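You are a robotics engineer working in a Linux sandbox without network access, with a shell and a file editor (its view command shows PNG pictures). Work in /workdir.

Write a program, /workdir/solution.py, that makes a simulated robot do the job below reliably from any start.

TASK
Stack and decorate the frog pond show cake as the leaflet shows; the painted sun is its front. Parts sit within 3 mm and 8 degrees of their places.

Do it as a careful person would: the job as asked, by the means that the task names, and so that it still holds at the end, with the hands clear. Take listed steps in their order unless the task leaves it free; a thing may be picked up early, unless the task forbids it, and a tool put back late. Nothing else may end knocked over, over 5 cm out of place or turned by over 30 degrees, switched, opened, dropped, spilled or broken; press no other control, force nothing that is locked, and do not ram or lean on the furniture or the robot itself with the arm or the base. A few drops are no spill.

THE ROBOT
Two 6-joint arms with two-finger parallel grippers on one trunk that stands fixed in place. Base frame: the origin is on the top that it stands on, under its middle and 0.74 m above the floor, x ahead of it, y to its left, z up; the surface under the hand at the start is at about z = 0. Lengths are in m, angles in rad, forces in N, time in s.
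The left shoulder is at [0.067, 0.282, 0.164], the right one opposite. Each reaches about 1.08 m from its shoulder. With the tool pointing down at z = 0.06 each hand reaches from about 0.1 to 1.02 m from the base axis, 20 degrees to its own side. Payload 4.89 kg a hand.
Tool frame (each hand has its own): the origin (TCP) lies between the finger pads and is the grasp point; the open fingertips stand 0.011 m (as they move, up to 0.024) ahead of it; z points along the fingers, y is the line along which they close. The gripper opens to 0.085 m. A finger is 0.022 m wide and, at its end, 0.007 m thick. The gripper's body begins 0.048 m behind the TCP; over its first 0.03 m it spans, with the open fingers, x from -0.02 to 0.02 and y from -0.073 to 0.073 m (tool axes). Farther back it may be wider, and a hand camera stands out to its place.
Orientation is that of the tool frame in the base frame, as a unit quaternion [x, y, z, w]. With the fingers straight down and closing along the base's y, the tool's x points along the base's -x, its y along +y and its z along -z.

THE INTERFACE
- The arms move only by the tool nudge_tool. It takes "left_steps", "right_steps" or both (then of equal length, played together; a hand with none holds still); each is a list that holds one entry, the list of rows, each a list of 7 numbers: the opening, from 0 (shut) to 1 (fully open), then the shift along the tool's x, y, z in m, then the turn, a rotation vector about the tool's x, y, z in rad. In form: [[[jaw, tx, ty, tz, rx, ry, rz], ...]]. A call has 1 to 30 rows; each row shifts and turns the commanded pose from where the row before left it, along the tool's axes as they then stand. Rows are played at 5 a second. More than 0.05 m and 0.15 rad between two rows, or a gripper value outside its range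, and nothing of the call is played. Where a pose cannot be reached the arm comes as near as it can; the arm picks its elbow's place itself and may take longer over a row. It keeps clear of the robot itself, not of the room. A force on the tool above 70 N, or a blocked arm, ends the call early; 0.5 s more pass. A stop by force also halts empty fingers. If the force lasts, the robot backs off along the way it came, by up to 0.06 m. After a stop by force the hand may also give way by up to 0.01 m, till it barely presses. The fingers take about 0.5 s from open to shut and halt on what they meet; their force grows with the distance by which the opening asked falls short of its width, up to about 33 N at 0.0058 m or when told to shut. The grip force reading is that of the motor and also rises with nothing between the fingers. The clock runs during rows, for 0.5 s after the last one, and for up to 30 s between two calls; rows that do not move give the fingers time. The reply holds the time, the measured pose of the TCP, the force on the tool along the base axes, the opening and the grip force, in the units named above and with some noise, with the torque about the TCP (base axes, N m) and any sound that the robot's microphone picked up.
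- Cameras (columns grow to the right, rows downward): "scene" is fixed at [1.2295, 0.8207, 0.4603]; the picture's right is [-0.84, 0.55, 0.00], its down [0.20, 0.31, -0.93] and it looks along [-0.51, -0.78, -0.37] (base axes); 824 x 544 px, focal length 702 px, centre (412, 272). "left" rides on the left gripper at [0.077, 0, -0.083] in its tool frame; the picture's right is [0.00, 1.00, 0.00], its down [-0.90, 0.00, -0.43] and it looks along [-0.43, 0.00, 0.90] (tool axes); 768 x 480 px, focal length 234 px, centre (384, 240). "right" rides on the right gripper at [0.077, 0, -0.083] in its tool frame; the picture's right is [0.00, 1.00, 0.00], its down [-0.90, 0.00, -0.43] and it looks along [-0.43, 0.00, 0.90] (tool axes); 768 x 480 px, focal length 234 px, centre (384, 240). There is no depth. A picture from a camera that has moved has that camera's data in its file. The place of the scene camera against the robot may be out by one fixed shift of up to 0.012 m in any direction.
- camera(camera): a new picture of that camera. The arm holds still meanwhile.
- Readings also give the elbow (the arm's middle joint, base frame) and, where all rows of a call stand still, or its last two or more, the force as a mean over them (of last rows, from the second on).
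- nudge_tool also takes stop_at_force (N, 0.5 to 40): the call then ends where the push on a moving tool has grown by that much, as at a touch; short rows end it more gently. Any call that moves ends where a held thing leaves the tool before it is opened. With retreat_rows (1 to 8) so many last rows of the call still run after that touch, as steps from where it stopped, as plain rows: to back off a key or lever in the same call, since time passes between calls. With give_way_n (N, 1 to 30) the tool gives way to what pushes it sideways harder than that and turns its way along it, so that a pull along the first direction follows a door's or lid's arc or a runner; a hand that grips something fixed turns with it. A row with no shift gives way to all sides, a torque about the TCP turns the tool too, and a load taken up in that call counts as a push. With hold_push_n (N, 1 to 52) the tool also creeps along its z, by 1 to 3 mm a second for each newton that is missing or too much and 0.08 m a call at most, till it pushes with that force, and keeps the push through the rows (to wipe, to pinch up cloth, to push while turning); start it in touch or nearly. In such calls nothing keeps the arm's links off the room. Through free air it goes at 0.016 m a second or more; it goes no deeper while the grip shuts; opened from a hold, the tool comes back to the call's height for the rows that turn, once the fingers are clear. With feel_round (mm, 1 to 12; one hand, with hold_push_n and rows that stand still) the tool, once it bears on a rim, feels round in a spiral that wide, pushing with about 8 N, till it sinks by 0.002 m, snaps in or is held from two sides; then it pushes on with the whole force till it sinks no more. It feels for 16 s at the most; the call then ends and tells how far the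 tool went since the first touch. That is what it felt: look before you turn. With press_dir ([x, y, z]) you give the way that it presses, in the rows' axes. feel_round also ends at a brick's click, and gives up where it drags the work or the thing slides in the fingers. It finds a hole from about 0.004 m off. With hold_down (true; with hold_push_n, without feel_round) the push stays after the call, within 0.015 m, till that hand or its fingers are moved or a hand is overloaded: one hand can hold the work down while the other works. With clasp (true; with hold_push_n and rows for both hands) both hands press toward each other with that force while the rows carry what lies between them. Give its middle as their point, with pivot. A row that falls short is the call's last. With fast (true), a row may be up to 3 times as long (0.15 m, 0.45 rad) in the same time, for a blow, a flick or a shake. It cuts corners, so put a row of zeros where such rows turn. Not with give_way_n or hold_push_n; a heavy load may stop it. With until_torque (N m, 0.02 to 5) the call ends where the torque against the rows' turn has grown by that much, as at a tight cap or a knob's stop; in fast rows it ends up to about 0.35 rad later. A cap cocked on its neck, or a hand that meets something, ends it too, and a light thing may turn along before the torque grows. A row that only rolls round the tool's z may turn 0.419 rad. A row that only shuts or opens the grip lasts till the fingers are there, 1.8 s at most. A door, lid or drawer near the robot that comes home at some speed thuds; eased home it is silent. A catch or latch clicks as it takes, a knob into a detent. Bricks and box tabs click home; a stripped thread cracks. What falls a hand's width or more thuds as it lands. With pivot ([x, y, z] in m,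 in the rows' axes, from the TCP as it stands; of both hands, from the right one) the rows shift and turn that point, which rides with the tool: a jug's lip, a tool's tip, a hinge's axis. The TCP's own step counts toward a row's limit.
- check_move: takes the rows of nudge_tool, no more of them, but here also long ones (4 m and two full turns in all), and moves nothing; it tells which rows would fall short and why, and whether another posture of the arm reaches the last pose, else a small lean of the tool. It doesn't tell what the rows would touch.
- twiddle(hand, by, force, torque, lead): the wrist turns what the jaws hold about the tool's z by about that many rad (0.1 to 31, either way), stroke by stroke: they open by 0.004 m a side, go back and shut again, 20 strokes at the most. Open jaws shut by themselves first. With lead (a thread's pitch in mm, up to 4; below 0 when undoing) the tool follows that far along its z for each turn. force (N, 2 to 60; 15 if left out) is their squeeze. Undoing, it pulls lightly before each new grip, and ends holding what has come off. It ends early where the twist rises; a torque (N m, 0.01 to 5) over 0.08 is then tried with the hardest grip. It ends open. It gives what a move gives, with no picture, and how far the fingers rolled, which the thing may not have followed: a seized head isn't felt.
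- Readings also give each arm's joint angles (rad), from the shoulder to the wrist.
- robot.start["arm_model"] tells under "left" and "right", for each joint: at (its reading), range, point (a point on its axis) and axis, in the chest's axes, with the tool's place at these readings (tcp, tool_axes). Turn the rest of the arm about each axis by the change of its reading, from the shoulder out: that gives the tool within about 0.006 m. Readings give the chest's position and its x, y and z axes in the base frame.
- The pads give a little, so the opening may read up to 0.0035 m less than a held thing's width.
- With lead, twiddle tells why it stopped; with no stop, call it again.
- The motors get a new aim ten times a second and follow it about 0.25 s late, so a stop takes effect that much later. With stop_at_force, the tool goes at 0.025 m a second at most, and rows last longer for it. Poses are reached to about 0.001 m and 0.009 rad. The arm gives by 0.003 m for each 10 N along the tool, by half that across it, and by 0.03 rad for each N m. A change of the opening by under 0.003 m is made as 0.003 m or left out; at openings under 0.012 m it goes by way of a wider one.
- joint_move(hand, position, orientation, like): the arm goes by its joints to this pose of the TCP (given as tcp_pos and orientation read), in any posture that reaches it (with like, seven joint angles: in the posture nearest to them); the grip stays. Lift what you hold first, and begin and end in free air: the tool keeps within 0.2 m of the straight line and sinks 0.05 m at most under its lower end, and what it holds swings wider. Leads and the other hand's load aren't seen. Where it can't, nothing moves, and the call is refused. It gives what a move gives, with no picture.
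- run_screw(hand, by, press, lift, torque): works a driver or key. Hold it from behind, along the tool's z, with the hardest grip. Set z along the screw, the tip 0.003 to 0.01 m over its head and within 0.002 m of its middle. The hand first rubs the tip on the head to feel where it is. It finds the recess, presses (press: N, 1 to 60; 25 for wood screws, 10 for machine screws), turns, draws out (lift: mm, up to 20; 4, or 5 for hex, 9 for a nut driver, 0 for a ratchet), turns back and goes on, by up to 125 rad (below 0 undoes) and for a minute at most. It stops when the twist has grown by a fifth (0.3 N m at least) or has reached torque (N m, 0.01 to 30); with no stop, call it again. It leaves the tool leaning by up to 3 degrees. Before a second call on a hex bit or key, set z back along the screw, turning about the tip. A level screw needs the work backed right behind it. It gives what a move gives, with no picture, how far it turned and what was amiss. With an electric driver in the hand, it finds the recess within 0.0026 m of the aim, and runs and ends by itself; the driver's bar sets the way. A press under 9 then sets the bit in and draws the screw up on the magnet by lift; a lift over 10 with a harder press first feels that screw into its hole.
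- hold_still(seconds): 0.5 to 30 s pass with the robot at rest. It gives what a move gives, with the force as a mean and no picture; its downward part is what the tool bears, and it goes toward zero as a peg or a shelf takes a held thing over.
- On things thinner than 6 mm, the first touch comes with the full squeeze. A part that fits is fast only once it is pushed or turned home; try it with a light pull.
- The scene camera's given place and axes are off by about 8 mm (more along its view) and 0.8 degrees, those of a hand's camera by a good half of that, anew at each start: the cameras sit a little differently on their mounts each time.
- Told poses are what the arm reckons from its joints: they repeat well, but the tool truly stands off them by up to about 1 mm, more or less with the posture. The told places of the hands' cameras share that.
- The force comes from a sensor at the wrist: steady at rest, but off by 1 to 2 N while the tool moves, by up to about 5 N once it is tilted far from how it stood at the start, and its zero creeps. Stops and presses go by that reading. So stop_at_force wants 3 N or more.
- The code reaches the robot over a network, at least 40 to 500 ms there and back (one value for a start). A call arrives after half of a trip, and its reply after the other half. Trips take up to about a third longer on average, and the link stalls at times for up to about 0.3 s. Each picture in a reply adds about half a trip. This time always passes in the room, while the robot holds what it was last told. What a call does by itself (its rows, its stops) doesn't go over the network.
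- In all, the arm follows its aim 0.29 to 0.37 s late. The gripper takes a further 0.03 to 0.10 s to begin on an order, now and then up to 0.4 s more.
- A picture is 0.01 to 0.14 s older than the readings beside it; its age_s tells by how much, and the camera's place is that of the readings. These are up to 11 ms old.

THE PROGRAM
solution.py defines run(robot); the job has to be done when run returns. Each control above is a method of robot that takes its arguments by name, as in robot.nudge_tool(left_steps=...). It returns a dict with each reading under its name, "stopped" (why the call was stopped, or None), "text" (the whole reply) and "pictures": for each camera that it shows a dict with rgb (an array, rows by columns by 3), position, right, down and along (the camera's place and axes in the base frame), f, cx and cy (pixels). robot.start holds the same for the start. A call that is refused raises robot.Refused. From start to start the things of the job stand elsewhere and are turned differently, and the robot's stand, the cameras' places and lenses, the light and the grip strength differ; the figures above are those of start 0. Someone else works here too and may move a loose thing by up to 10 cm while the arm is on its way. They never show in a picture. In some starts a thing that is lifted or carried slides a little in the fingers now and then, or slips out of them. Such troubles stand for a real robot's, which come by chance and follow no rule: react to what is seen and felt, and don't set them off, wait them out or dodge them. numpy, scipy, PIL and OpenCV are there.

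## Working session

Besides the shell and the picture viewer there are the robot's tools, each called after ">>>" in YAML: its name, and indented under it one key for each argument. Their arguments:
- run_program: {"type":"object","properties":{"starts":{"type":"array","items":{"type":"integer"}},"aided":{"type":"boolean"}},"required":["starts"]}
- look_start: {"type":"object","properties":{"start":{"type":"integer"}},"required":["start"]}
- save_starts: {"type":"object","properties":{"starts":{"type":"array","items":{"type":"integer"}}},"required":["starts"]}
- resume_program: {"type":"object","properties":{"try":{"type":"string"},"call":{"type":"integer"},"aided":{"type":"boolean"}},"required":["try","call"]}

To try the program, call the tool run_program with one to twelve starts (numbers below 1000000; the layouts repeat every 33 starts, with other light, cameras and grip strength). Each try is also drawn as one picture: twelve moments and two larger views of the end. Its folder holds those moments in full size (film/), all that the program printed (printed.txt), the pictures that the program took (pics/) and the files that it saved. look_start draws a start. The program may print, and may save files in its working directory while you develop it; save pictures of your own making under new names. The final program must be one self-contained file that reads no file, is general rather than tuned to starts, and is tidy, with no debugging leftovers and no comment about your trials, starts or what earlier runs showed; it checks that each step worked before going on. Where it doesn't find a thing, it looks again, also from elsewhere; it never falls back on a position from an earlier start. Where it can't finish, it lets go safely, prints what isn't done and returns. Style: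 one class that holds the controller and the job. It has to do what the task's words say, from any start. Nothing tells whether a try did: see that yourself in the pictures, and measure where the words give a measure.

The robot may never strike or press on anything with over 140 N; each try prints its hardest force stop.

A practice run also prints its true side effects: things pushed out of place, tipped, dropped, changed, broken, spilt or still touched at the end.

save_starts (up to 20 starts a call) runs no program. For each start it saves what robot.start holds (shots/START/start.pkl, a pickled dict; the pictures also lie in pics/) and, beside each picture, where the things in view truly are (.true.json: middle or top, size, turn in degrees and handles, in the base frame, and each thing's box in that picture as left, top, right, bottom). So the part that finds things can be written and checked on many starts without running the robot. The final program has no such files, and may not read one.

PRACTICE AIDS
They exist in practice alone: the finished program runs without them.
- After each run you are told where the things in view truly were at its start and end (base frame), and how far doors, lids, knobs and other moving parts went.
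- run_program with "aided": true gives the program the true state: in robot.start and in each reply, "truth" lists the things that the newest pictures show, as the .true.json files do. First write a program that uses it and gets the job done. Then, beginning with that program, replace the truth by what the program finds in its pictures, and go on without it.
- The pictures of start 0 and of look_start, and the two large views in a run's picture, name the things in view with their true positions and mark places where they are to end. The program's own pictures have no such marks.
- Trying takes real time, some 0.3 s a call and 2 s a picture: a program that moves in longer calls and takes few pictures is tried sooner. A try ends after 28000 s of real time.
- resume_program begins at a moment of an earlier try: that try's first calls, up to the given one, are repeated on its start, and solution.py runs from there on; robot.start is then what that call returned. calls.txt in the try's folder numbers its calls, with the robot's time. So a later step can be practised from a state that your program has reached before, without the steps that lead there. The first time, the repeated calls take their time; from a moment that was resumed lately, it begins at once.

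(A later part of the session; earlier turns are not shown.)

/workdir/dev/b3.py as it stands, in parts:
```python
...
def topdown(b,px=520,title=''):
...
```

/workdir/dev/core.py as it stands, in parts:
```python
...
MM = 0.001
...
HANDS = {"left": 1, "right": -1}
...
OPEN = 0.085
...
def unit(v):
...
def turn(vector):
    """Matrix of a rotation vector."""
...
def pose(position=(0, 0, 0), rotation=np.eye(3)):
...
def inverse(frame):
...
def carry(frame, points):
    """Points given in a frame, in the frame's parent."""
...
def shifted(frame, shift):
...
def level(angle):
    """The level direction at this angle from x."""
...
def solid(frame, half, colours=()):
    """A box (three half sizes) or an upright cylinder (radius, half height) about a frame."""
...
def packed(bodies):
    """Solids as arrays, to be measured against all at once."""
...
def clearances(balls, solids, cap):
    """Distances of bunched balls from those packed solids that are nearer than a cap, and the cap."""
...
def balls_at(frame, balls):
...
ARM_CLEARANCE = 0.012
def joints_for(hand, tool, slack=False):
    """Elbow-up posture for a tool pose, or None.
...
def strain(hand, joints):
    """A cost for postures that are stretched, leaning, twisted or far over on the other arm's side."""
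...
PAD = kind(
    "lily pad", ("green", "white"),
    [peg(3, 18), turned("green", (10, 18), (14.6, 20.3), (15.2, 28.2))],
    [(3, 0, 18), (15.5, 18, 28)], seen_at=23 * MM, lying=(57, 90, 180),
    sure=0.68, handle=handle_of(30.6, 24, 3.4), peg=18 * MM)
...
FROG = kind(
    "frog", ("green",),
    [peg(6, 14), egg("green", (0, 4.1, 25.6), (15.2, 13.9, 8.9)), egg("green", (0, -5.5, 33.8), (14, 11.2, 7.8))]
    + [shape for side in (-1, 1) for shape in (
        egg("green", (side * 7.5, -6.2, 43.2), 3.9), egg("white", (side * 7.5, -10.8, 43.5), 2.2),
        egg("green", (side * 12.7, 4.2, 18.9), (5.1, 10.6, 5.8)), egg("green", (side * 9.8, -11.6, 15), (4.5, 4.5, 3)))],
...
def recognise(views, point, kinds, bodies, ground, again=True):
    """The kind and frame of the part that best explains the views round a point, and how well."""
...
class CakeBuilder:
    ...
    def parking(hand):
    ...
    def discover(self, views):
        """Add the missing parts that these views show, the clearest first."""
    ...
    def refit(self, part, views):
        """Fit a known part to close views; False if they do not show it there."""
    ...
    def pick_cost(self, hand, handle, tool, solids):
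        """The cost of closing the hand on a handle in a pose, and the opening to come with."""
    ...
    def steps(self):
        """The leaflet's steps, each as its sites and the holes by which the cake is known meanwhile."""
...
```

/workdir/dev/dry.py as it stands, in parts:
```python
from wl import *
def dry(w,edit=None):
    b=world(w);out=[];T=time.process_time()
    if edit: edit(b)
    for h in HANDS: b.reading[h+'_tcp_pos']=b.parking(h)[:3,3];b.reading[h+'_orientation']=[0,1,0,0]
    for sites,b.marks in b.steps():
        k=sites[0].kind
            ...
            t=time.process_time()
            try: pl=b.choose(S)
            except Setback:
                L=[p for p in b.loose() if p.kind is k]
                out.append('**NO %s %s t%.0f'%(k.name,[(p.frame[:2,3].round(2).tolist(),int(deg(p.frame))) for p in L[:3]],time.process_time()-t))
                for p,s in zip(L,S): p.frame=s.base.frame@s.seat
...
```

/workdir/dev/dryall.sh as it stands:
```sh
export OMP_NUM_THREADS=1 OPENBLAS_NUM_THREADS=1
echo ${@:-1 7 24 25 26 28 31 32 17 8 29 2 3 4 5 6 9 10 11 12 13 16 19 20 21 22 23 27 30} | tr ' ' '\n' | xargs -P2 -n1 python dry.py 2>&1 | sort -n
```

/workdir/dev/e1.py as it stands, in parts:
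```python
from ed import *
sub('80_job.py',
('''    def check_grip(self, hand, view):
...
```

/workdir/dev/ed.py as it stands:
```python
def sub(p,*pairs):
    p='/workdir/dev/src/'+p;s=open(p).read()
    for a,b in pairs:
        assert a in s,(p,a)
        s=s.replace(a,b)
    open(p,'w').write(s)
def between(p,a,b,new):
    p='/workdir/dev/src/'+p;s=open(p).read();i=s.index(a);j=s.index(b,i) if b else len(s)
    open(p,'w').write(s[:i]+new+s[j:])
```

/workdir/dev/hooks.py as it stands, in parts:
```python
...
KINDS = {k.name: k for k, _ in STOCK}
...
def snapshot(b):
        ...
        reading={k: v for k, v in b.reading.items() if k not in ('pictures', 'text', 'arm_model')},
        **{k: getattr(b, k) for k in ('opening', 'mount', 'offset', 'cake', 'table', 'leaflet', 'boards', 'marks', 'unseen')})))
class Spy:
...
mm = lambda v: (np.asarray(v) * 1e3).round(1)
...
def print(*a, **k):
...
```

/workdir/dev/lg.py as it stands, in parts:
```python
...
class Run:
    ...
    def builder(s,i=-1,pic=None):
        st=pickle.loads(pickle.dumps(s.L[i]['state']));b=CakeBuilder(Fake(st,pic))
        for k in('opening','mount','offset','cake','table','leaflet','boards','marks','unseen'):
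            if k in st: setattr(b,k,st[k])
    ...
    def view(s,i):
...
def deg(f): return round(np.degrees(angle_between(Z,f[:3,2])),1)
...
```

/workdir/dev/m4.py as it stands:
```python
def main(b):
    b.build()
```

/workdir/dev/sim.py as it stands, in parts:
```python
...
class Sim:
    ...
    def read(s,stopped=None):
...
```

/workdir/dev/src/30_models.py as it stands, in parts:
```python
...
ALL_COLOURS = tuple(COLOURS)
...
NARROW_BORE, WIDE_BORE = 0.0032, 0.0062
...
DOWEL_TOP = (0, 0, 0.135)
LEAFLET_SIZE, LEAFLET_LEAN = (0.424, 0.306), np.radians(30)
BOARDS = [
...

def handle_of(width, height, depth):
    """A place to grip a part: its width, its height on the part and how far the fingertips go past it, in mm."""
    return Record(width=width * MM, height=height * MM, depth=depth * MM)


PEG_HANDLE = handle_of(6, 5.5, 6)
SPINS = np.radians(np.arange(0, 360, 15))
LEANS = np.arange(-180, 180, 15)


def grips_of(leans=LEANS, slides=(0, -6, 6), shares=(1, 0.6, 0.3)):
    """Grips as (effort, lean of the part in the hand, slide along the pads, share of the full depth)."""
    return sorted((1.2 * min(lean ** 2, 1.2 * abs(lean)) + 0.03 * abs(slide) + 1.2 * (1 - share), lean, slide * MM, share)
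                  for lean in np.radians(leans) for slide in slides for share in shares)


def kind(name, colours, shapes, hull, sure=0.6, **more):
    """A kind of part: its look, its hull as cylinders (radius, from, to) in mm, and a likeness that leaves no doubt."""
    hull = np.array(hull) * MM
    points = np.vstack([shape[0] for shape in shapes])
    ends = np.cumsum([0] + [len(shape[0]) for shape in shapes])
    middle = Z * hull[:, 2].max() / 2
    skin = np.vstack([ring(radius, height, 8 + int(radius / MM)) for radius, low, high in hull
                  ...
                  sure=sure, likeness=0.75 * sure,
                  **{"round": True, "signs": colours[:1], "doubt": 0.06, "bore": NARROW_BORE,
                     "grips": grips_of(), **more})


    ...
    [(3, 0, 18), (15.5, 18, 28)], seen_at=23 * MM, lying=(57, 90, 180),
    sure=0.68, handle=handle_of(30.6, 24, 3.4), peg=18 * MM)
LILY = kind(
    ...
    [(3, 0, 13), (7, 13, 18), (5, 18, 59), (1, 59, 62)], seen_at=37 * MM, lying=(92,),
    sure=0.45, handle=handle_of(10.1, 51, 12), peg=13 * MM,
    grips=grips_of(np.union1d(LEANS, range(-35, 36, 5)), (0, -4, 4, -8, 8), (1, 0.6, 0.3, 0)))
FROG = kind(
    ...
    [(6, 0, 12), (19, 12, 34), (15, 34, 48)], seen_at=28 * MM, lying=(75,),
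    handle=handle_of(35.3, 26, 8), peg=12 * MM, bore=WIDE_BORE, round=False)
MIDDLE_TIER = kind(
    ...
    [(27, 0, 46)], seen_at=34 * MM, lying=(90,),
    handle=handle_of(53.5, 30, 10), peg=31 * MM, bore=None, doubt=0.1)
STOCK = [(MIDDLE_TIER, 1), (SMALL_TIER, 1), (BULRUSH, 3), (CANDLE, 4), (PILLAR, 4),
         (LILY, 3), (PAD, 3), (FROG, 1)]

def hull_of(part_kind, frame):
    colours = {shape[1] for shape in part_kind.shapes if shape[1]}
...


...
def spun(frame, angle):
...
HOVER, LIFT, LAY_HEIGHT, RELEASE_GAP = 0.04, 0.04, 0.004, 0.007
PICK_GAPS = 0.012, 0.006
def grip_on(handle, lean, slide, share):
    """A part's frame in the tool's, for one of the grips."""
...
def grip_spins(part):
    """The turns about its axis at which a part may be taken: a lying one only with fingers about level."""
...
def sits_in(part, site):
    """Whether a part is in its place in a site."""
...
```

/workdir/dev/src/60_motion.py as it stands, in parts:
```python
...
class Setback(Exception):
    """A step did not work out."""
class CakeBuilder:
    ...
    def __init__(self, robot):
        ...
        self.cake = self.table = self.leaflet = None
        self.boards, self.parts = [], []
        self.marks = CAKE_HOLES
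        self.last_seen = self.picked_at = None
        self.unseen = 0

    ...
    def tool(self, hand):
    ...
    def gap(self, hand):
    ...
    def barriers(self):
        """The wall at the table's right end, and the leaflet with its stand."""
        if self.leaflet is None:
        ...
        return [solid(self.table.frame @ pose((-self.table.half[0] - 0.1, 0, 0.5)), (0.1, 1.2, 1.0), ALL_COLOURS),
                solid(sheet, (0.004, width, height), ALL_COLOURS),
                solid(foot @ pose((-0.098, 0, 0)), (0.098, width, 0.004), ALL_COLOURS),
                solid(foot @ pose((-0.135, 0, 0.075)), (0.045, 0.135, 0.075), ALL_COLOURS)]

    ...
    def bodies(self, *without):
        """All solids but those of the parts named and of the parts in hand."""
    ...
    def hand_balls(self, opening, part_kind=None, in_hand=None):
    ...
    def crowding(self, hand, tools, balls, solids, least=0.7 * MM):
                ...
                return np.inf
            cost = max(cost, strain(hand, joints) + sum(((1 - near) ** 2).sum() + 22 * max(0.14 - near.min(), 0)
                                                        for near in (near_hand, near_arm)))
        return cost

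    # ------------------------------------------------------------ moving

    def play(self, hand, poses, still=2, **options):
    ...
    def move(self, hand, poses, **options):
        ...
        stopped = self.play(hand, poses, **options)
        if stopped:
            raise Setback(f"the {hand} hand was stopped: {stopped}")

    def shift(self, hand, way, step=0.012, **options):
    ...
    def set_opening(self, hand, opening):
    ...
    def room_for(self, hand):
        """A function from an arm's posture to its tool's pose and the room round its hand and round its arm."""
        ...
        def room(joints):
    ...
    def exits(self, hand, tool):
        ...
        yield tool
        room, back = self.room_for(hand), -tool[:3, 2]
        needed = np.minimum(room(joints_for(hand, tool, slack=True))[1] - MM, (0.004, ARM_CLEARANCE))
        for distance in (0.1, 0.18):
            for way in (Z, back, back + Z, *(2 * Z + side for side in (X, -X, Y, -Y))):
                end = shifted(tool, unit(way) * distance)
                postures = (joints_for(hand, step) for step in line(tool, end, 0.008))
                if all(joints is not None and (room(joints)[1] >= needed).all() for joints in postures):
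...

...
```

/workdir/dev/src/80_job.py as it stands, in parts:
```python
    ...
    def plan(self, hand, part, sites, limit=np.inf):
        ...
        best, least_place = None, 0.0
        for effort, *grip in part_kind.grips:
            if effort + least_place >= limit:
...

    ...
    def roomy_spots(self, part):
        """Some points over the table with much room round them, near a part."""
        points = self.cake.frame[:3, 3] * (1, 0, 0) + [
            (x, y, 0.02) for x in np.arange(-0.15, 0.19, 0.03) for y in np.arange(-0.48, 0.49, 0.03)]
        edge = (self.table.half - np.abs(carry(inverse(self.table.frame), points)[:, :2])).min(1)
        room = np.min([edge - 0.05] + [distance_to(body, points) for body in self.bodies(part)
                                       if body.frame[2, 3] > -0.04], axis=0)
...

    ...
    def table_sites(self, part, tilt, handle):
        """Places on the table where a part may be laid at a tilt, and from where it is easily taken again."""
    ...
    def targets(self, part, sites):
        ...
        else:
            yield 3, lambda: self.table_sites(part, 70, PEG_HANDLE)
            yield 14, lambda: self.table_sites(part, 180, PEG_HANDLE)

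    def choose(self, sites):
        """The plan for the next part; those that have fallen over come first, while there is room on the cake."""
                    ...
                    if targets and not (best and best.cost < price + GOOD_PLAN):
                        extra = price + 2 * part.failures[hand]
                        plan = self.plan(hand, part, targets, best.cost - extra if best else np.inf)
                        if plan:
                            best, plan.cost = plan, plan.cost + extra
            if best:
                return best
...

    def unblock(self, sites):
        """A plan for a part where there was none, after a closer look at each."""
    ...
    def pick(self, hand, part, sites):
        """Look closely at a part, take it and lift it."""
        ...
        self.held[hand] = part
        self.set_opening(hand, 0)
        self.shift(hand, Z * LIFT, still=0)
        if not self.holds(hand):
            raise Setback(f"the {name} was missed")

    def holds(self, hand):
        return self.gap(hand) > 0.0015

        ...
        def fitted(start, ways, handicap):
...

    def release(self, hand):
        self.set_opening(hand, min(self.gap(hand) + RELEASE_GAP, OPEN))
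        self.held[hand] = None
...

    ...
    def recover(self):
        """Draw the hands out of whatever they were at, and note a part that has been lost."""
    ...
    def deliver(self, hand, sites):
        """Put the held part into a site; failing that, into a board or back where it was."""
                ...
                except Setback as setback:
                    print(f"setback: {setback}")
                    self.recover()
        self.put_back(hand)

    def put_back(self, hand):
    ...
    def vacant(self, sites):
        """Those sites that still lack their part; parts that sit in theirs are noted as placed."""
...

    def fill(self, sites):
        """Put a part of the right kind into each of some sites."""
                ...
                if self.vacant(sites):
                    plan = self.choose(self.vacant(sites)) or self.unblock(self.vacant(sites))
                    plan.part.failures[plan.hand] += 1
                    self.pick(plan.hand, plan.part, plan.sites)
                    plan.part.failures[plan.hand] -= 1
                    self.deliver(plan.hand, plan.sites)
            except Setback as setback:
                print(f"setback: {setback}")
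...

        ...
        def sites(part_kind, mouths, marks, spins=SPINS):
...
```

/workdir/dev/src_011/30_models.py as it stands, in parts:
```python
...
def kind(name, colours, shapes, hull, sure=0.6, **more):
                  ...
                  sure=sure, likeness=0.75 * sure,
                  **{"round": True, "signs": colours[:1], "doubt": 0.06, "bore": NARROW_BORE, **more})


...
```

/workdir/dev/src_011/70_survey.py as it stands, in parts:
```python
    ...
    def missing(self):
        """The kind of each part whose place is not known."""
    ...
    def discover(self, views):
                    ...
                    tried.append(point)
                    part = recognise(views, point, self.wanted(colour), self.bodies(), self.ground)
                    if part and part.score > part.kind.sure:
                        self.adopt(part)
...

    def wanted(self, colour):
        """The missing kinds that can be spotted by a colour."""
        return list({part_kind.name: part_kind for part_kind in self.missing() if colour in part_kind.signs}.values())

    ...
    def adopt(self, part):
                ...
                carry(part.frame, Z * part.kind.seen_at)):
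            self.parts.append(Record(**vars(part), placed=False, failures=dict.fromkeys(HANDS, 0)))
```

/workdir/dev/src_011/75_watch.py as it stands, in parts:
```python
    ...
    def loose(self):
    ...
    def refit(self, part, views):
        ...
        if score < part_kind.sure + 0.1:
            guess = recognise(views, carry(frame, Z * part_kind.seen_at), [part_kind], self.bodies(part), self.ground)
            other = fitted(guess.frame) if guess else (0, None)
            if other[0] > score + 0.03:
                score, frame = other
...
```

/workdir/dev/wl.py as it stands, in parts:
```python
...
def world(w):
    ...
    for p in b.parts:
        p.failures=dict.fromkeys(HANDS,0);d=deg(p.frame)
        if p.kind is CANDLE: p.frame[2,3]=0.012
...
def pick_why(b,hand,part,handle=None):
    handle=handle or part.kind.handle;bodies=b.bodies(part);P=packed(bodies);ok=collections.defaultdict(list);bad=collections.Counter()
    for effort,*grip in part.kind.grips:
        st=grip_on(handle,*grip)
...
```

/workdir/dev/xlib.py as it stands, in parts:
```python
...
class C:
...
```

View /workdir/v/a.png

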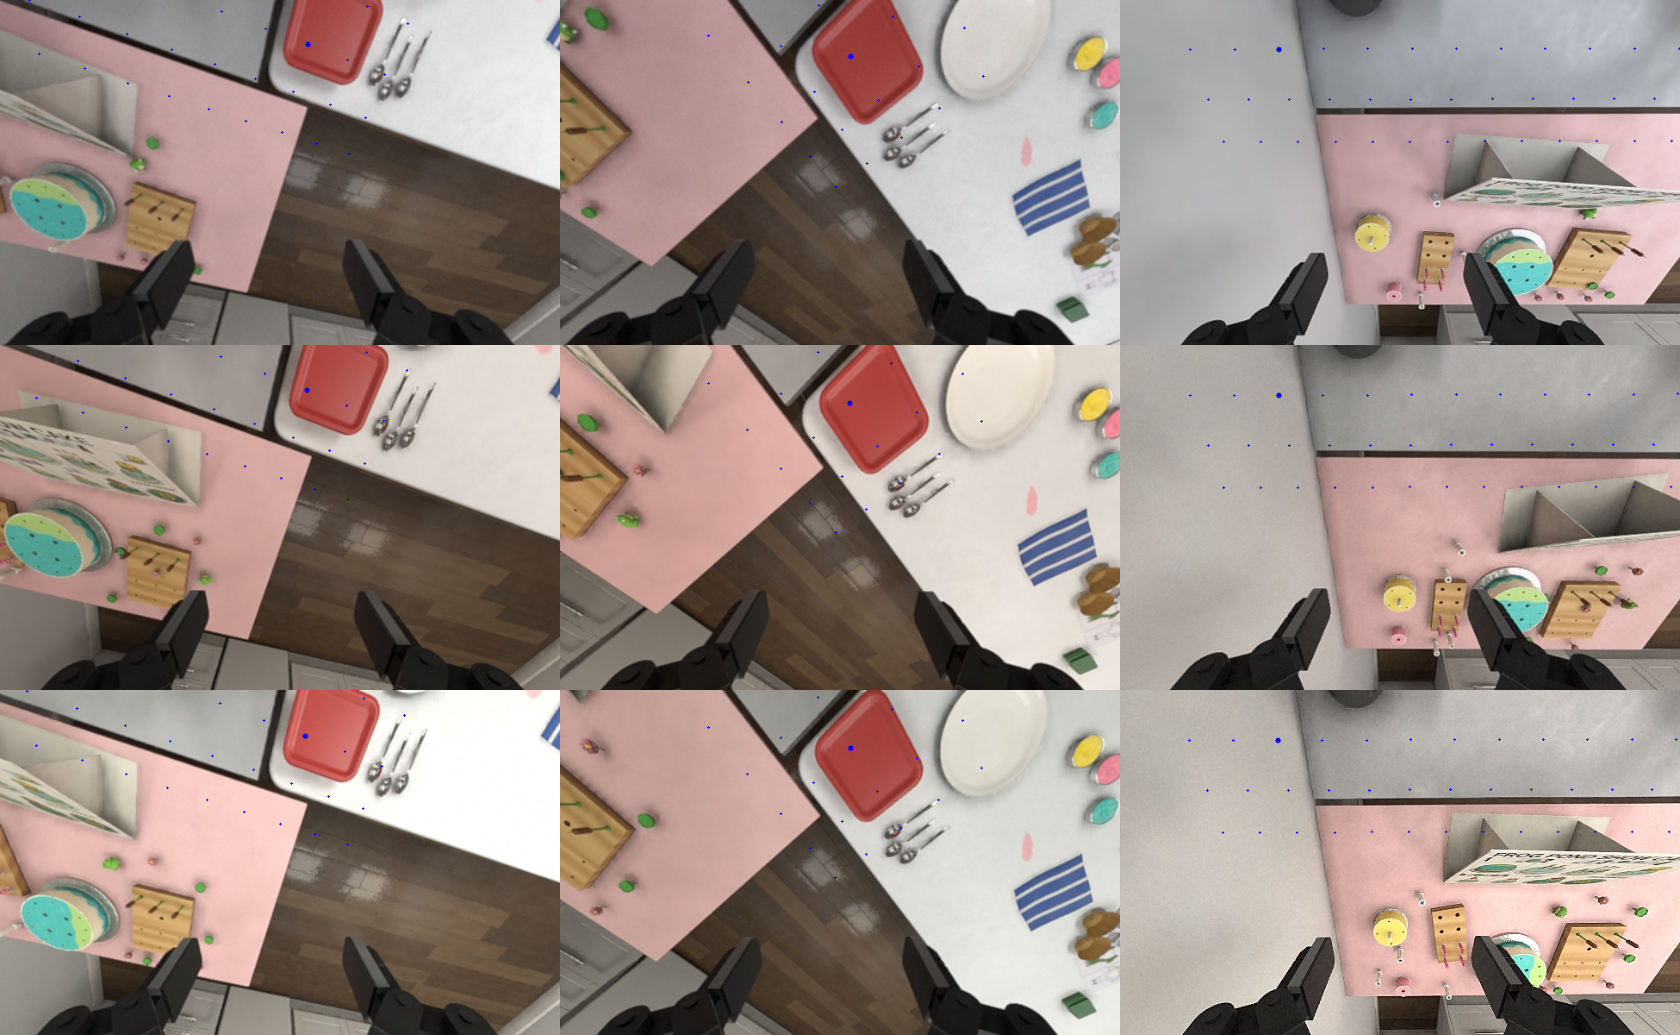

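```bash
cd /workdir/runs; cat 011*/notes.txt 015*/notes.txt | grep "^PICK" | sed 's/PICK [^ ]* [^ ]* [a-z]* \([a-z ]*\) \[.*gap \([0-9.]*\).*/\1:\2/' | python -c "
import sys,collections
d=collections.defaultdict(list)
for l in sys.stdin:
    k,v=l.strip().split(':');d[k].append(float(v))
for k,v in d.items(): print(k,sorted(collections.Counter(round(x*2)/2 for x in v).items()))"
cd /workdir/dev; cat > e2.py <<'E'
from ed import *
sub('30_models.py',
('''def handle_of(width, height, depth):
    """A place to grip a part: its width, its height on the part and how far the fingertips go past it, in mm."""
    return Record(width=width * MM, height=height * MM, depth=depth * MM)


PEG_HANDLE = handle_of(6, 5.5, 6)
SPINS = np.radians(np.arange(0, 360, 15))
LEANS = np.arange(-180, 180, 15)


def grips_of(leans=LEANS, slides=(0, -6, 6), shares=(1, 0.6, 0.3)):
    """Grips as (effort, lean of the part in the hand, slide along the pads, share of the full depth)."""
    return sorted((1.2 * min(lean ** 2, 1.2 * abs(lean)) + 0.03 * abs(slide) + 1.2 * (1 - share), lean, slide * MM, share)
                  for lean in np.radians(leans) for slide in slides for share in shares)
''','''SPINS = np.radians(np.arange(0, 360, 15))
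LEANS = np.arange(-180, 180, 15)


def handle_of(width, height, depth, leans=LEANS, slides=(0, -6, 6), shares=(1, 0.6, 0.3)):
    """A place to grip a part: its width, its height on the part and how far the fingertips go past it, in mm.

    Its grips are given as (effort, lean of the part in the hand, slide along the pads, share of the full depth).
    """
    grips = sorted((1.2 * min(lean ** 2, 1.2 * abs(lean)) + 0.03 * abs(slide) + 1.2 * (1 - share), lean, slide * MM, share)
                   for lean in np.radians(leans) for slide in slides for share in shares)
    return Record(width=width * MM, height=height * MM, depth=depth * MM, grips=grips)


PEG_HANDLE = handle_of(6, 5.5, 6, np.union1d(LEANS, (-140, -130, -125, 125, 130, 140)), (0, -4, 4, -7, 7))
'''),
('''"bore": NARROW_BORE,
                     "grips": grips_of(), **more})''','''"bore": NARROW_BORE, **more})'''),
('''    sure=0.45, handle=handle_of(10.1, 51, 12), peg=13 * MM,
    grips=grips_of(np.union1d(LEANS, range(-35, 36, 5)), (0, -4, 4, -8, 8), (1, 0.6, 0.3, 0)))''',
'''    sure=0.45, peg=13 * MM,
    handle=handle_of(10.1, 51, 12, np.union1d(LEANS, range(-35, 36, 5)), (0, -4, 4, -8, 8), (1, 0.6, 0.3, 0)))'''),
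('''def hull_of(''','''def kinds_showing(colour):
    return [part_kind for part_kind, _ in STOCK if colour in part_kind.signs]


def hull_of('''),
('''LEAFLET_SIZE, LEAFLET_LEAN''','''SIDE_TABLE = solid(pose((0.03, 0.8, 0)), (0.3, 0.3, 0.125), ALL_COLOURS)
LEAFLET_SIZE, LEAFLET_LEAN'''))
sub('60_motion.py',
('''"""The wall at the table's right end, and the leaflet with its stand."""''','''"""The wall at the table's right end, the leaflet with its stand, and the laden table on the robot's left."""'''),
('''(0.045, 0.135, 0.075), ALL_COLOURS)]''','''(0.045, 0.135, 0.075), ALL_COLOURS), SIDE_TABLE]'''),
('''        self.boards, self.parts = [], []
''','''        self.boards, self.parts = [], []
        self.mishaps = {hand: [] for hand in HANDS}
'''),
('''            cost = max(cost, strain(hand, joints) + sum(((1 - near) ** 2).sum() + 22 * max(0.14 - near.min(), 0)
                                                        for near in (near_hand, near_arm)))''',
'''            shunned = sum(3 * np.exp(-((joints - other) ** 2).sum() / 0.06) for other in self.mishaps[hand])
            cramped = sum(((1 - near) ** 2).sum() + 22 * max(0.14 - near.min(), 0) for near in (near_hand, near_arm))
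            cost = max(cost, strain(hand, joints) + cramped + shunned)'''),
('''    # ------------------------------------------------------------ moving
''','''    def shun(self, hand, tool):
        """Make postures like this one dearer from now on, since something went wrong in it."""
        joints = joints_for(hand, tool, slack=True)
        self.mishaps[hand] += [joints] if joints is not None else []

    # ------------------------------------------------------------ moving
'''),
('''        if stopped:
            raise Setback(f"the {hand} hand was stopped''','''        if stopped:
            self.shun(hand, self.tool(hand))
            raise Setback(f"the {hand} hand was stopped'''),
('''        room, back = self.room_for(hand), -tool[:3, 2]
        needed = np.minimum(room(joints_for(hand, tool, slack=True))[1] - MM, (0.004, ARM_CLEARANCE))
        for distance in (0.1, 0.18):
            for way in (Z, back, back + Z, *(2 * Z + side for side in (X, -X, Y, -Y))):
                end = shifted(tool, unit(way) * distance)
''','''        room, back, start = self.room_for(hand), -tool[:3, 2], joints_for(hand, tool, slack=True)
        needed = np.minimum(room(start)[1] - MM, (0.004, ARM_CLEARANCE))
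        for distance, forward in ((0.1, 0), (0.1, 0.35), (0.05, 0.1), (0.18, 0)):
            for way in (Z, back, back + Z, *(2 * Z + side for side in (X, -X, Y, -Y))):
                end = pose(tool[:3, 3] + unit(way) * distance, turn(forward * level(start[0] - np.pi / 2)) @ tool[:3, :3])
'''))
sub('70_survey.py',
('''                    part = recognise(views, point, self.wanted(colour), self.bodies(), self.ground)
''','''                    part = self.identify(views, point, colour)
'''),
('''    def wanted(self, colour):''','''    def identify(self, views, point, colour):
        """The part that shows a colour at a point; if none of its kind is missing, it may oust a less likely one."""
        part = recognise(views, point, kinds_showing(colour), self.bodies(), self.ground)
        if part and all(part.kind is not part_kind for part_kind in self.missing()):
            rivals = [other for other in self.loose()
                      if other.kind is part.kind and max(other.score, part.kind.sure) < part.score - 0.03]
            if not rivals:
                return recognise(views, point, self.wanted(colour), self.bodies(), self.ground)
            self.forget(min(rivals, key=lambda other: other.score))
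        return part

    def wanted(self, colour):'''),
('''        return list({part_kind.name: part_kind for part_kind in self.missing() if colour in part_kind.signs}.values())''',
'''        return [part_kind for part_kind in kinds_showing(colour) if any(part_kind is other for other in self.missing())]'''),
(''', placed=False, failures=dict.fromkeys(HANDS, 0)))''',''', placed=False))'''))
sub('75_watch.py',
('''            guess = recognise(views, carry(frame, Z * part_kind.seen_at), [part_kind], self.bodies(part), self.ground)
            other = fitted(guess.frame) if guess else (0, None)
''','''            guess = recognise(views, carry(frame, Z * part_kind.seen_at), kinds_showing(part_kind.signs[0]),
                              self.bodies(part), self.ground)
            if guess and guess.kind is not part_kind and guess.score > score + 0.06:
                return False
            other = fitted(guess.frame) if guess and guess.kind is part_kind else (0, None)
'''))
sub('80_job.py',
('in part_kind.grips:','in handle.grips:'),
('''        points = self.cake.frame[:3, 3] * (1, 0, 0) + [
            (x, y, 0.02) for x in np.arange(-0.15, 0.19, 0.03) for y in np.arange(-0.48, 0.49, 0.03)]
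''','''        points = self.cake.frame[:3, 3] * (1, 0, 0) + [
            (x, y, 0.02) for x in np.arange(-0.21, 0.19, 0.03) for y in np.arange(-0.48, 0.61, 0.03)]
        points = points[points[:, 0] > 0.48]
'''),
('''            yield 3, lambda: self.table_sites(part, 70, PEG_HANDLE)
''','''            yield 3, lambda: self.table_sites(part, 75, PEG_HANDLE)
            yield 5, lambda: self.table_sites(part, 85, PEG_HANDLE)
'''),
('''                        extra = price + 2 * part.failures[hand]
                        plan = self.plan(hand, part, targets, best.cost - extra if best else np.inf)
                        if plan:
                            best, plan.cost = plan, plan.cost + extra
''','''                        plan = self.plan(hand, part, targets, best.cost - price if best else np.inf)
                        if plan:
                            best, plan.cost = plan, plan.cost + price
'''),
('''        self.set_opening(hand, 0)
        self.shift(hand, Z * LIFT, still=0)
''','''        self.set_opening(hand, 0)
        if not -4 * MM < self.gap(hand) - sites[0].handle.width < 1.5 * MM:
            self.release(hand, plan.opening)
            self.forget(part)
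            raise Setback(f"what the hand closed on is not as wide as a {name}")
        self.shift(hand, Z * LIFT, still=0)
'''),
('''    def release(self, hand):
        self.set_opening(hand, min(self.gap(hand) + RELEASE_GAP, OPEN))''','''    def release(self, hand, opening=0.0):
        self.set_opening(hand, max(self.gap(hand) + RELEASE_GAP, opening))'''),
('''                    print(f"setback: {setback}")
                    self.recover()
        self.put_back(hand)''','''                    print(f"setback: {setback}")
                    self.shun(hand, self.tool(hand))
                    self.recover()
        self.put_back(hand)'''),
('''                    plan = self.choose(self.vacant(sites)) or self.unblock(self.vacant(sites))
                    plan.part.failures[plan.hand] += 1
                    self.pick(plan.hand, plan.part, plan.sites)
                    plan.part.failures[plan.hand] -= 1
                    self.deliver(plan.hand, plan.sites)
''','''                    self.carry_out(self.choose(self.vacant(sites)) or self.unblock(self.vacant(sites)))
'''),
('''    def fill(self, sites):''','''    def carry_out(self, plan):
        """Take a part where a plan says; a grip that does not get it onto the cake is shunned."""
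        try:
            self.pick(plan.hand, plan.part, plan.sites)
            self.deliver(plan.hand, plan.sites)
        finally:
            if not (self.known(plan.part) and plan.sites[0].base is self.cake and self.vacant(plan.sites) != plan.sites):
                self.shun(plan.hand, plan.tool)

    def fill(self, sites):'''),
('''            if not (self.known(plan.part) and plan.sites[0].base is self.cake and self.vacant(plan.sites) != plan.sites):''',
'''            if not any(site.base is self.cake and sits_in(plan.part, site) for site in plan.sites):'''))
E
python e2.py; sed -i 's/part.kind.grips/handle.grips/; s/p.failures=dict.fromkeys(HANDS,0);//' wl.py; sed -i "s/'marks', 'unseen')})))/'marks', 'unseen', 'mishaps')})))/" hooks.py; sed -i "s/'marks','unseen'):/'marks','unseen','mishaps'):/" lg.py; sh mk.sh m4.py; python c1.py | grep way; sed -i 's/(70,90)/(75,85)/; /^r2=/,$d' c2.py; python c2.py | cut -c1-200
```

```text
pillar [(19.0, 10), (19.5, 13), (20.0, 16), (20.5, 30), (21.0, 5)]
lily pad [(5.5, 3), (6.0, 34), (29.5, 3), (30.0, 20), (30.5, 22), (32.5, 1), (33.5, 1), (34.0, 1)]
water lily [(6.0, 2), (26.5, 2), (27.0, 5), (27.5, 22), (28.0, 10)]
bulrush [(12.0, 8), (12.5, 29)]
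middle tier [(12.0, 12)]
small tier [(53.0, 1), (53.5, 1), (54.0, 2), (54.5, 5), (55.0, 3)]
frog [(33.5, 2), (34.0, 1), (34.5, 6), (35.0, 1), (35.5, 6)]
candle [(9.5, 7), (10.0, 87)]
   6 [0.7996 0.059  0.2913] [ 0.4445  0.8952  0.4945 -0.2493 -0.0807 -2.8351] [0.0092 0.03  ] way True exits 3 5
   5 [0.7995 0.0579 0.2913] [ 0.4612  0.9426  0.3976 -0.2183 -0.1456 -2.5625] [0.0093 0.03  ] way True exits 3 5
   23 [0.8822 0.0536 0.2911] [-0.2735  0.9736  0.3497 -0.2615  0.0136 -0.0506] [0.0092 0.03  ] way True exits 3 5
   22 [0.8818 0.0524 0.2911] [-0.2553  0.9663  0.3623 -0.2553 -0.0584  0.2201] [0.0092 0.03  ] way True exits 3 5
[array([ 0.5779, -0.12  ,  0.02  ]), array([0.6079, 0.51  , 0.02  ]), array([0.8779, 0.51  , 0.02  ]), array([ 0.5779, -0.24  ,  0.02  ]), array([ 0.5779, -0.36  ,  0.02  ])]
75 37 [np.float64(0.3), np.float64(0.3), np.float64(0.3), np.float64(0.3), np.float64(0.3), np.float64(0.3), np.float64(0.3), np.float64(0.3), np.float64(0.3), np.float64(0.3)]
left (np.float64(6.390934885655621), np.float64(125.0)) 0.33980740900000006
right None 0.9727722300000001
85 37 [np.float64(0.3), np.float64(0.3), np.float64(0.3), np.float64(0.3), np.float64(0.3), np.float64(0.3), np.float64(0.3), np.float64(0.3), np.float64(0.3), np.float64(0.3)]
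left (np.float64(5.452254823213877), np.float64(130.0)) 0.2471713900000001
right (np.float64(11.14410193511977), np.float64(150.0)) 0.3191456800000001
left pick ok: {125: (11, (np.float64(0.9), -7, 0.3, 180)), 130: (15, (np.float64(0.7), -7, 0.3, 180)), -135: (15, (np.float64(1.0), -7, 0.3, 0)), 135: (15, (np.float64(0.6), -7, 0.3, 180)), -140: (19,
   bad [('hand0 body1@[0.49 0.18 0.13]', 1138), ('hand0 body7@[0.76 0.03 0.04]', 871), ('ik0', 762), ('arm0 body1@[0.49 0.18 0.13]', 511), ('hand0 body26@[0.72 0.24 0.08]', 322)]
```

```bash
cd /workdir/dev; cat > c4.py <<'E'
from wl import *
r=Run(sys.argv[1]);n=next(i for i,e in enumerate(r.L) if 'pick' in e.get('by',()))
b=r.builder(n);old=b.parts
V=[r.view(i) for i in range(1,n)]
b.parts=[];t=time.process_time();b.discover(V);b.discover(V);print(time.process_time()-t,[k.name for k in b.missing()])
for P in(old,b.parts): print([(p.kind.name[-5:],p.frame[:2,3].round(2).tolist(),int(deg(p.frame)),round(float(p.score),2)) for p in P if 'green' in p.kind.signs])
if len(sys.argv)>2:
    b=r.builder(36);p=min(b.parts,key=lambda p:np.linalg.norm(p.frame[:2,3]-(0.9,0.455)))
    for vs in([35],[35,36]):
        V=[r.view(i) for i in vs];print([r.L[i]['by'][-3:] for i in vs],b.refit(p,V),p.score)
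        for k in(PAD,FROG): print(k.name,recognise(V,carry(p.frame,Z*.023),[k],b.bodies(p),b.ground).score)
E
python c4.py 015_start49 1
```

```text
14.545683016 []
[(' lily', [0.89, 0.21], 6, 0.67), (' lily', [0.72, 0.25], 10, 0.67), (' lily', [0.58, 0.05], 6, 0.74), ('y pad', [0.9, -0.0], 2, 0.86), ('y pad', [0.93, 0.12], 4, 0.86), ('y pad', [0.92, 0.46], 41, 0.7), ('frog', [0.59, 0.42], 87, 0.63)]
[(' lily', [0.89, 0.21], 6, 0.67), (' lily', [0.72, 0.25], 10, 0.67), (' lily', [0.58, 0.05], 6, 0.74), ('y pad', [0.9, -0.0], 2, 0.9), ('y pad', [0.93, 0.12], 4, 0.9), ('y pad', [0.92, 0.46], 41, 0.7), ('frog', [0.58, 0.43], 78, 0.63)]
[['pick', 'watch', 'look']] True 0.8342727
lily pad 0.7832967329025269
frog 0.9987668085098267
[['pick', 'watch', 'look'], ['pick', 'watch', 'look']] False 0.8342727
lily pad 0.7093493938446045
frog 0.9695540356636048
```

```bash
cd /workdir/dev; grep -h -A8 "^PICK.*frog" ../runs/01[15]*/notes.txt | grep "conf\|grip" | sed 's/\[.*\] *sc/sc/' | cut -c1-50 | awk '{printf "%s |",$0}' | sed 's/pic[0-9]* //g; s/  */ /g' | cut -c1-1200; python - <<'E'
from ed import *
sub('30_models.py',('sure=0.68, handle=handle_of(30.6','sure=0.75, handle=handle_of(30.6'),
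('    handle=handle_of(35.3, 26, 8)','    sure=0.68, handle=handle_of(35.3, 26, 8)'),('handle_of(53.5, 30, 10)','handle_of(54.3, 30, 10)'))
sub('80_job.py',('< 1.5 * MM:','< 1.6 * MM:'))
E
sh mk.sh m4.py; cat b3.py; sh dryall.sh 1 7 24 19 27 26 32 20
```

```text
 grip sc 0.94 | conf True 0.95 [ 0. -0.1 -2.1] cake t 107 | grip sc 0.64 | grip sc 0.93 | conf True 0.91 [-0.4 -0.5 -0.7] cake t 915 | grip sc 0.94 | grip sc 0.95 | conf True 0.96 [-0.2 -0.6 0.9] cake t 111 | grip sc 0.88 | conf True 0.89 [-0.2 -0. -0.6] cake t 827 | grip sc 0.95 | conf True 0.97 [ 0.2 -0.2 1.6] cake t 11 | grip sc 0.89 | conf True 0.91 [ 0.2 0.1 -1.7] cake t 868 | grip sc 0.9 | grip sc 0.96 | conf True 0.96 [-0.5 -0.1 0.4] cake t 990 | grip sc 0.73 | grip sc 0.96 | conf True 0.97 [ 0.1 -0.1 -0.4] cake t 967 | grip sc 0.89 | conf True 0.94 [-0.1 0.1 -0.5] cake t 731 | grip sc 0.94 | conf True 0.95 [-0.2 0. 0.5] cake t 711 |
from lg import *
def topdown(b,px=520,title=''):
    im=np.full((px,int(px*1.45),3),255,np.uint8);k=px/0.95
    def P(p): p=np.asarray(p);return np.stack([(0.69-p[...,1])*k,(1.15-p[...,0])*k],-1).round().astype(np.int32)
    def body(o,c):
        h=o.half;Q=carry(o.frame,np.vstack([ring(h[0],-h[1]),ring(h[0],h[1])]) if len(h)==2 else h*(2*np.indices((2,2,2)).reshape(3,-1).T-1))
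        cv2.polylines(im,[cv2.convexHull(P(Q))],True,c,1,cv2.LINE_AA)
    for o in b.barriers()+b.supports(): body(o,(120,120,120))
    col={'pillar':(0,0,0),'lily pad':(0,160,0),'water lily':(220,0,220),'bulrush':(140,70,0),'candle':(255,0,0),'frog':(0,90,90),'middle tier':(190,170,0),'small tier':(255,120,150)}
    for p in b.parts:
        for o in hull_of(p.kind,p.frame): body(o,col[p.kind.name])
    cv2.putText(im,title,(5,18),0,0.6,(0,0,0))
    return im
if __name__=='__main__':
    ims=[topdown(Run(f'011_start{s}').builder(),440,str(s)) for s in (34,37,40,44)]
    Image.fromarray(np.vstack([np.hstack(ims[:2]),np.hstack(ims[2:])])).save('/workdir/v/b3.png')
                              ^^^^^^^
                              ^^^^^^^
                              ^^^^^^^
                              ^^^^^^^
                              ^^^^^^^
                              ^^^^^^^
                           ~~~^^^^^^^^
                           ~~~^^^^^^^^
                           ~~~^^^^^^^^
                           ~~~^^^^^^^^
                           ~~~^^^^^^^^
                           ~~~^^^^^^^^
    for w in sys.argv[1:]: dry(int(w))
    for w in sys.argv[1:]: dry(int(w))
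    for w in sys.argv[1:]: dry(int(w))
    for w in sys.argv[1:]: dry(int(w))
    for w in sys.argv[1:]: dry(int(w))
    for w in sys.argv[1:]: dry(int(w))
    t=time.process_time()-t;p=pl.part
    t=time.process_time()-t;p=pl.part
    t=time.process_time()-t;p=pl.part
    t=time.process_time()-t;p=pl.part
    t=time.process_time()-t;p=pl.part
    t=time.process_time()-t;p=pl.part
  File "/workdir/dev/dry.py", line 18, in dry
  File "/workdir/dev/dry.py", line 18, in dry
  File "/workdir/dev/dry.py", line 18, in dry
  File "/workdir/dev/dry.py", line 18, in dry
  File "/workdir/dev/dry.py", line 18, in dry
  File "/workdir/dev/dry.py", line 18, in dry
  File "/workdir/dev/dry.py", line 29, in <module>
  File "/workdir/dev/dry.py", line 29, in <module>
  File "/workdir/dev/dry.py", line 29, in <module>
  File "/workdir/dev/dry.py", line 29, in <module>
  File "/workdir/dev/dry.py", line 29, in <module>
  File "/workdir/dev/dry.py", line 29, in <module>
AttributeError: 'NoneType' object has no attribute 'part'
AttributeError: 'NoneType' object has no attribute 'part'
AttributeError: 'NoneType' object has no attribute 'part'
AttributeError: 'NoneType' object has no attribute 'part'
AttributeError: 'NoneType' object has no attribute 'part'
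AttributeError: 'NoneType' object has no attribute 'part'
Traceback (most recent call last):
Traceback (most recent call last):
Traceback (most recent call last):
Traceback (most recent call last):
Traceback (most recent call last):
Traceback (most recent call last):
26 x0.63  cpu 20
32 x0.59 l r lily d0 l60 c10 sh | l frog d0 l60 c6 cpu 21
```

```bash
cd /workdir/dev; python - <<'E'
s=open('dry.py').read()
s=s.replace("""            try: pl=b.choose(S)
            except Setback:
""","""            pl=b.choose(S)
            if pl is None:
                if SAVE: pickle.dump(dict(step=b.steps.n,parts=[{**vars(p),'kind':p.kind.name} for p in b.parts]),open(f'/workdir/dev/stuck{w}_{k.name[:5].strip()}.pkl','wb'))
""").replace("b.steps.n","ns").replace("for sites,b.marks in b.steps():","for ns,(sites,b.marks) in enumerate(b.steps()):").replace("def dry(","SAVE=1\ndef dry(")
open('dry.py','w').write(s)
E
sed -i 's/2>&1 | sort -n/2>\&1 | sort -n | cut -c1-260 | tail -32/' dryall.sh; sh dryall.sh 1 7 24 19 27 20
cat > c5.py <<'E'
from wl import *
from b3 import topdown
def stuck(name):
    import re
    w=int(re.match(r'\d+',name)[0]);b=world(w);st=pickle.load(open(f'/workdir/dev/stuck{name}.pkl','rb'))
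    b.parts=[Record(**{**p,'kind':KINDS[p['kind']]}) for p in st['parts']]
    for h in HANDS: b.reading[h+'_tcp_pos']=b.parking(h)[:3,3];b.reading[h+'_orientation']=[0,1,0,0]
    return b,open_sites(b,st['step'])
if __name__=='__main__':
    ims=[topdown(stuck(n)[0],400,n) for n in ('1_lily','7_lily','24_lily','19_lily','27_lily')];ims.append(ims[0]*0)
    Image.fromarray(np.vstack([np.hstack(ims[:3]),np.hstack(ims[3:])])).save('/workdir/v/a.png')
E
python c5.py
```

```text
1 x0.65 **NO lily pad (0.77, 0.35, 57) t2 cpu 25
7 x0.59 r ly pad d0 l45 c6 | **NO lily pad (0.75, 0.37, 0) t4 | l r lily d0 l30 c8 sh cpu 27
19 x0.79 **NO lily pad (0.98, 0.05, 0) t2 | l r lily d90 l60 c6 sh | l candle d0 l15 c3 t10 cpu 31
20 x0.79 **NO small tier (0.96, -0.25, 90) t1 cpu 14
24 x0.62 **NO lily pad (0.77, 0.32, 0), (0.76, 0.4, 0) t9 | l r lily d0 l30 c9 sh cpu 30
27 x0.79 **NO pillar (1.01, -0.45, 90), (1.03, -0.34, 90) t3 | l ly pad d0 l30 c6 | **NO lily pad (0.97, -0.01, 0) t2 | r l tier d90 l60 c5 cpu 32
```

View /workdir/v/a.png

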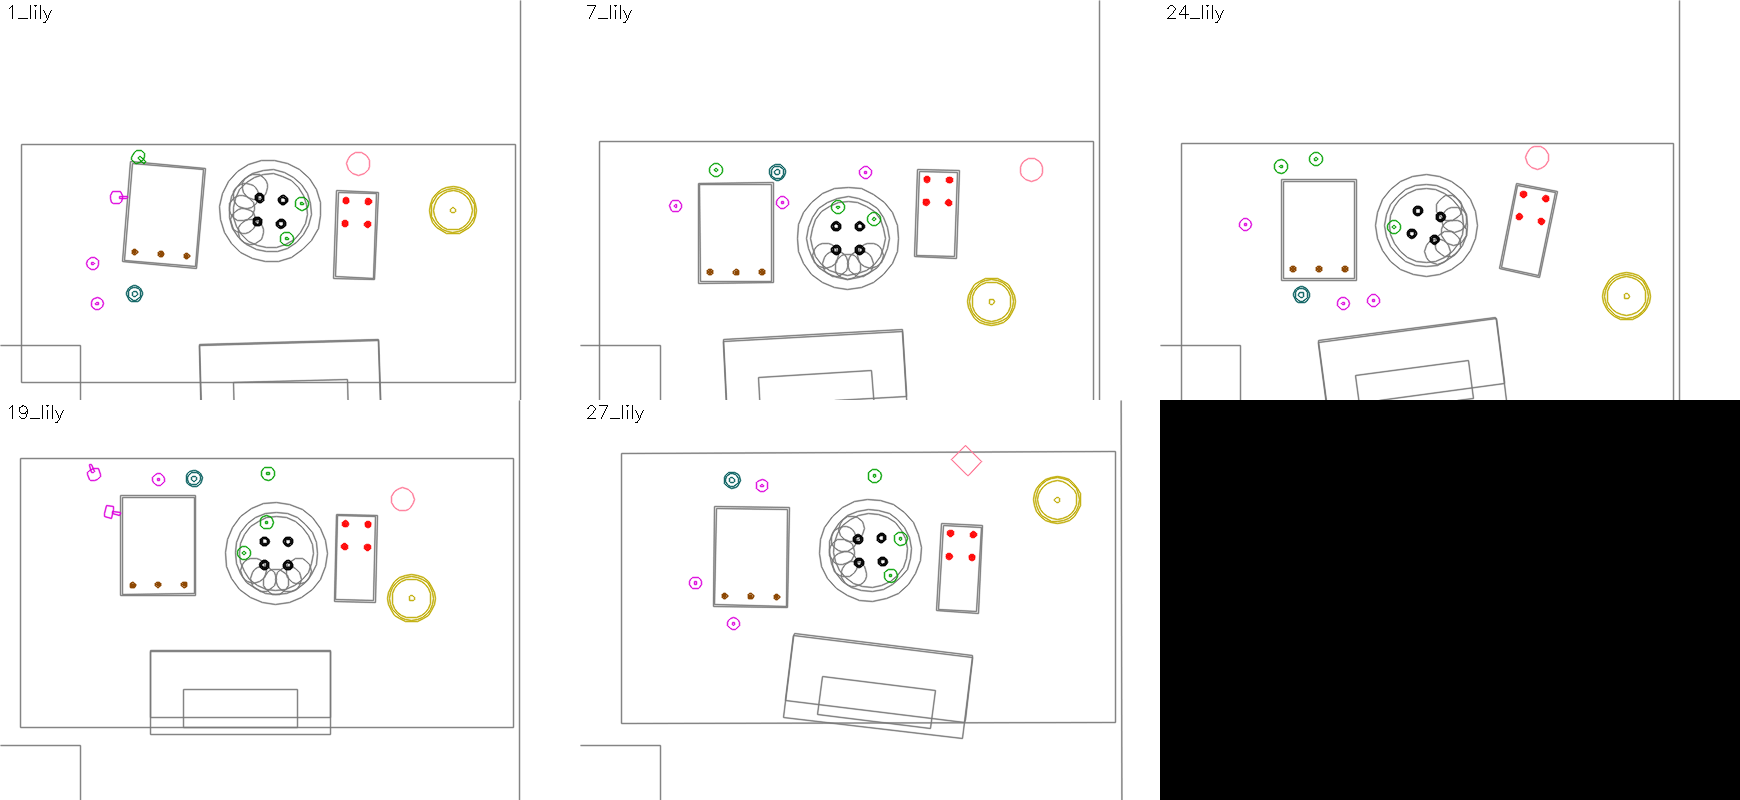

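```bash
cd /workdir/dev; python - <<'E'
from ed import *
sub('30_models.py',('''SIDE_TABLE = solid(pose((0.03, 0.8, 0)), (0.3, 0.3, 0.125), ALL_COLOURS)
''',''))
sub('60_motion.py',('''(0.045, 0.135, 0.075), ALL_COLOURS), SIDE_TABLE]''','''(0.045, 0.135, 0.075), ALL_COLOURS)]'''),
('''"""The wall at the table's right end, the leaflet with its stand, and the laden table on the robot's left."""''','''"""The wall at the table's right end, the laden side table at its near left corner, and the leaflet."""'''),
('''                solid(sheet,''','''                solid(self.table.frame @ pose((*self.table.half + (0.16, 0.3), 0)), (0.3, 0.3, 0.125), ALL_COLOURS),
                solid(sheet,'''))
E
sh mk.sh m4.py; cat > c6.py <<'E'
from c5 import *
FINE_H=handle_of(30.6,24,3.4,np.arange(-180,180,5),(0,-4,4,-8,8),(1,0.6))
def best_pick(b,p,handle,spins):
    P=packed(b.bodies(p));out={}
    fingers,hull=b.hand_balls(handle.width+PICK_GAPS[1]),packed(hull_of(p.kind,np.eye(4)))
    for effort,*grip in handle.grips:
        st=grip_on(handle,*grip)
        if clearances(balls_at(inverse(st),fingers),hull,0.01).min()<MM: continue
        for spin in spins:
            tool=p.frame@inverse(spun(st,spin))
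            for h in HANDS:
                c=b.pick_cost(h,handle,tool,P)[0]
                if c<out.get(h,(np.inf,))[0]: out[h]=(round(float(c),1),round(np.degrees(grip[0])),round(grip[1]*1e3),grip[2],round(np.degrees(spin)))
    return out
for n in sys.argv[1:]:
    b,S=stuck(n+'_lily')
    for p in b.loose():
        if p.kind is not PAD: continue
        sp=grip_spins(p) if deg(p.frame)>20 else np.radians(np.arange(0,360,7.5))
        print(n,p.frame[:2,3],'coarse',best_pick(b,p,PAD.handle,grip_spins(p)),'fine',best_pick(b,p,FINE_H,sp),flush=True)
        keep=b.parts;b.parts=[q for q in keep if not q.placed];print('   bare cake',best_pick(b,p,PAD.handle,grip_spins(p)));b.parts=keep
        f=b.leaflet.frame.copy()
        for d in((0.02,0,0),(0.04,0,0),(0,-0.04,0),(0,0.04,0),(0.03,-0.03,0),(0,0,-0.2),(0.03,-0.02,-0.2),(0,0,0.2),(-2,0,0)):
            b.leaflet.frame=pose(f[:3,3]+(d[0],d[1],0),turn(Z*d[2])@f[:3,:3]);o=best_pick(b,p,PAD.handle,grip_spins(p))
            if o: print('   ',d,o,flush=True)
        b.leaflet.frame=f
E
export OMP_NUM_THREADS=1; (python c6.py 1 7 19 > o1.txt &  python c6.py 24 27 > o2.txt; wait); cat o1.txt o2.txt
```

```text
1 [0.7658 0.349 ] coarse {} fine {}
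   bare cake {}
7 [0.748 0.368] coarse {} fine {}
   bare cake {}
    (0.02, 0, 0) {'left': (0.9, 30, 6, 0.6, 330)}
    (0.04, 0, 0) {'left': (0.3, 15, 0, 0.3, 345)}
    (0.03, -0.03, 0) {'left': (0.7, 30, 6, 0.3, 330)}
    (0, 0, -0.2) {'left': (0.7, 30, 6, 0.3, 330)}
    (0.03, -0.02, -0.2) {'left': (0.0, 15, -6, 0.3, 0)}
    (-2, 0, 0) {'left': (0.0, 0, 0, 1, 0)}
19 [0.9765 0.0546] coarse {} fine {'left': (5.8, 35, 0, 0.6, 38), 'right': (2.0, 45, 8, 0.6, 292)}
   bare cake {}
    (-2, 0, 0) {'left': (0.2, 30, 6, 0.3, 45)}
24 [0.7733 0.3211] coarse {} fine {}
   bare cake {}
    (0.02, 0, 0) {'left': (0.9, 30, -6, 0.6, 315)}
    (0.04, 0, 0) {'left': (0.4, 30, -6, 0.3, 330)}
    (0, -0.04, 0) {'left': (1.3, 45, -6, 1, 75)}
    (0.03, -0.03, 0) {'left': (0.6, 15, -6, 1, 0)}
    (0, 0, -0.2) {'left': (0.5, 30, -6, 0.3, 330)}
    (0.03, -0.02, -0.2) {'left': (0.0, 15, -6, 1, 0)}
    (-2, 0, 0) {'left': (0.0, 0, 0, 1, 0), 'right': (3.3, 30, 0, 0.3, 300)}
24 [0.7558 0.4035] coarse {} fine {}
   bare cake {}
    (0.02, 0, 0) {'left': (3.7, 30, 0, 0.3, 315)}
    (0.04, 0, 0) {'left': (0.6, 15, -6, 1, 330)}
    (0, -0.04, 0) {'left': (1.0, -45, 6, 1, 300)}
    (0.03, -0.03, 0) {'left': (0.7, 15, -6, 0.3, 345)}
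    (0, 0, -0.2) {'left': (0.6, 15, -6, 0.3, 330)}
    (0.03, -0.02, -0.2) {'left': (0.1, 15, 6, 0.3, 345)}
    (0, 0, 0.2) {'left': (4.1, -60, 6, 0.3, 270)}
    (-2, 0, 0) {'left': (0.0, 0, 0, 1, 0)}
27 [ 0.9712 -0.0085] coarse {} fine {}
   bare cake {}
    (0, 0, -0.2) {'right': (3.1, 45, -6, 0.3, 285)}
    (0.03, -0.02, -0.2) {'left': (1.8, -30, -6, 0.3, 225)}
    (-2, 0, 0) {'right': (0.4, 45, 0, 1, 285), 'left': (1.1, 45, 6, 0.3, 75)}
```

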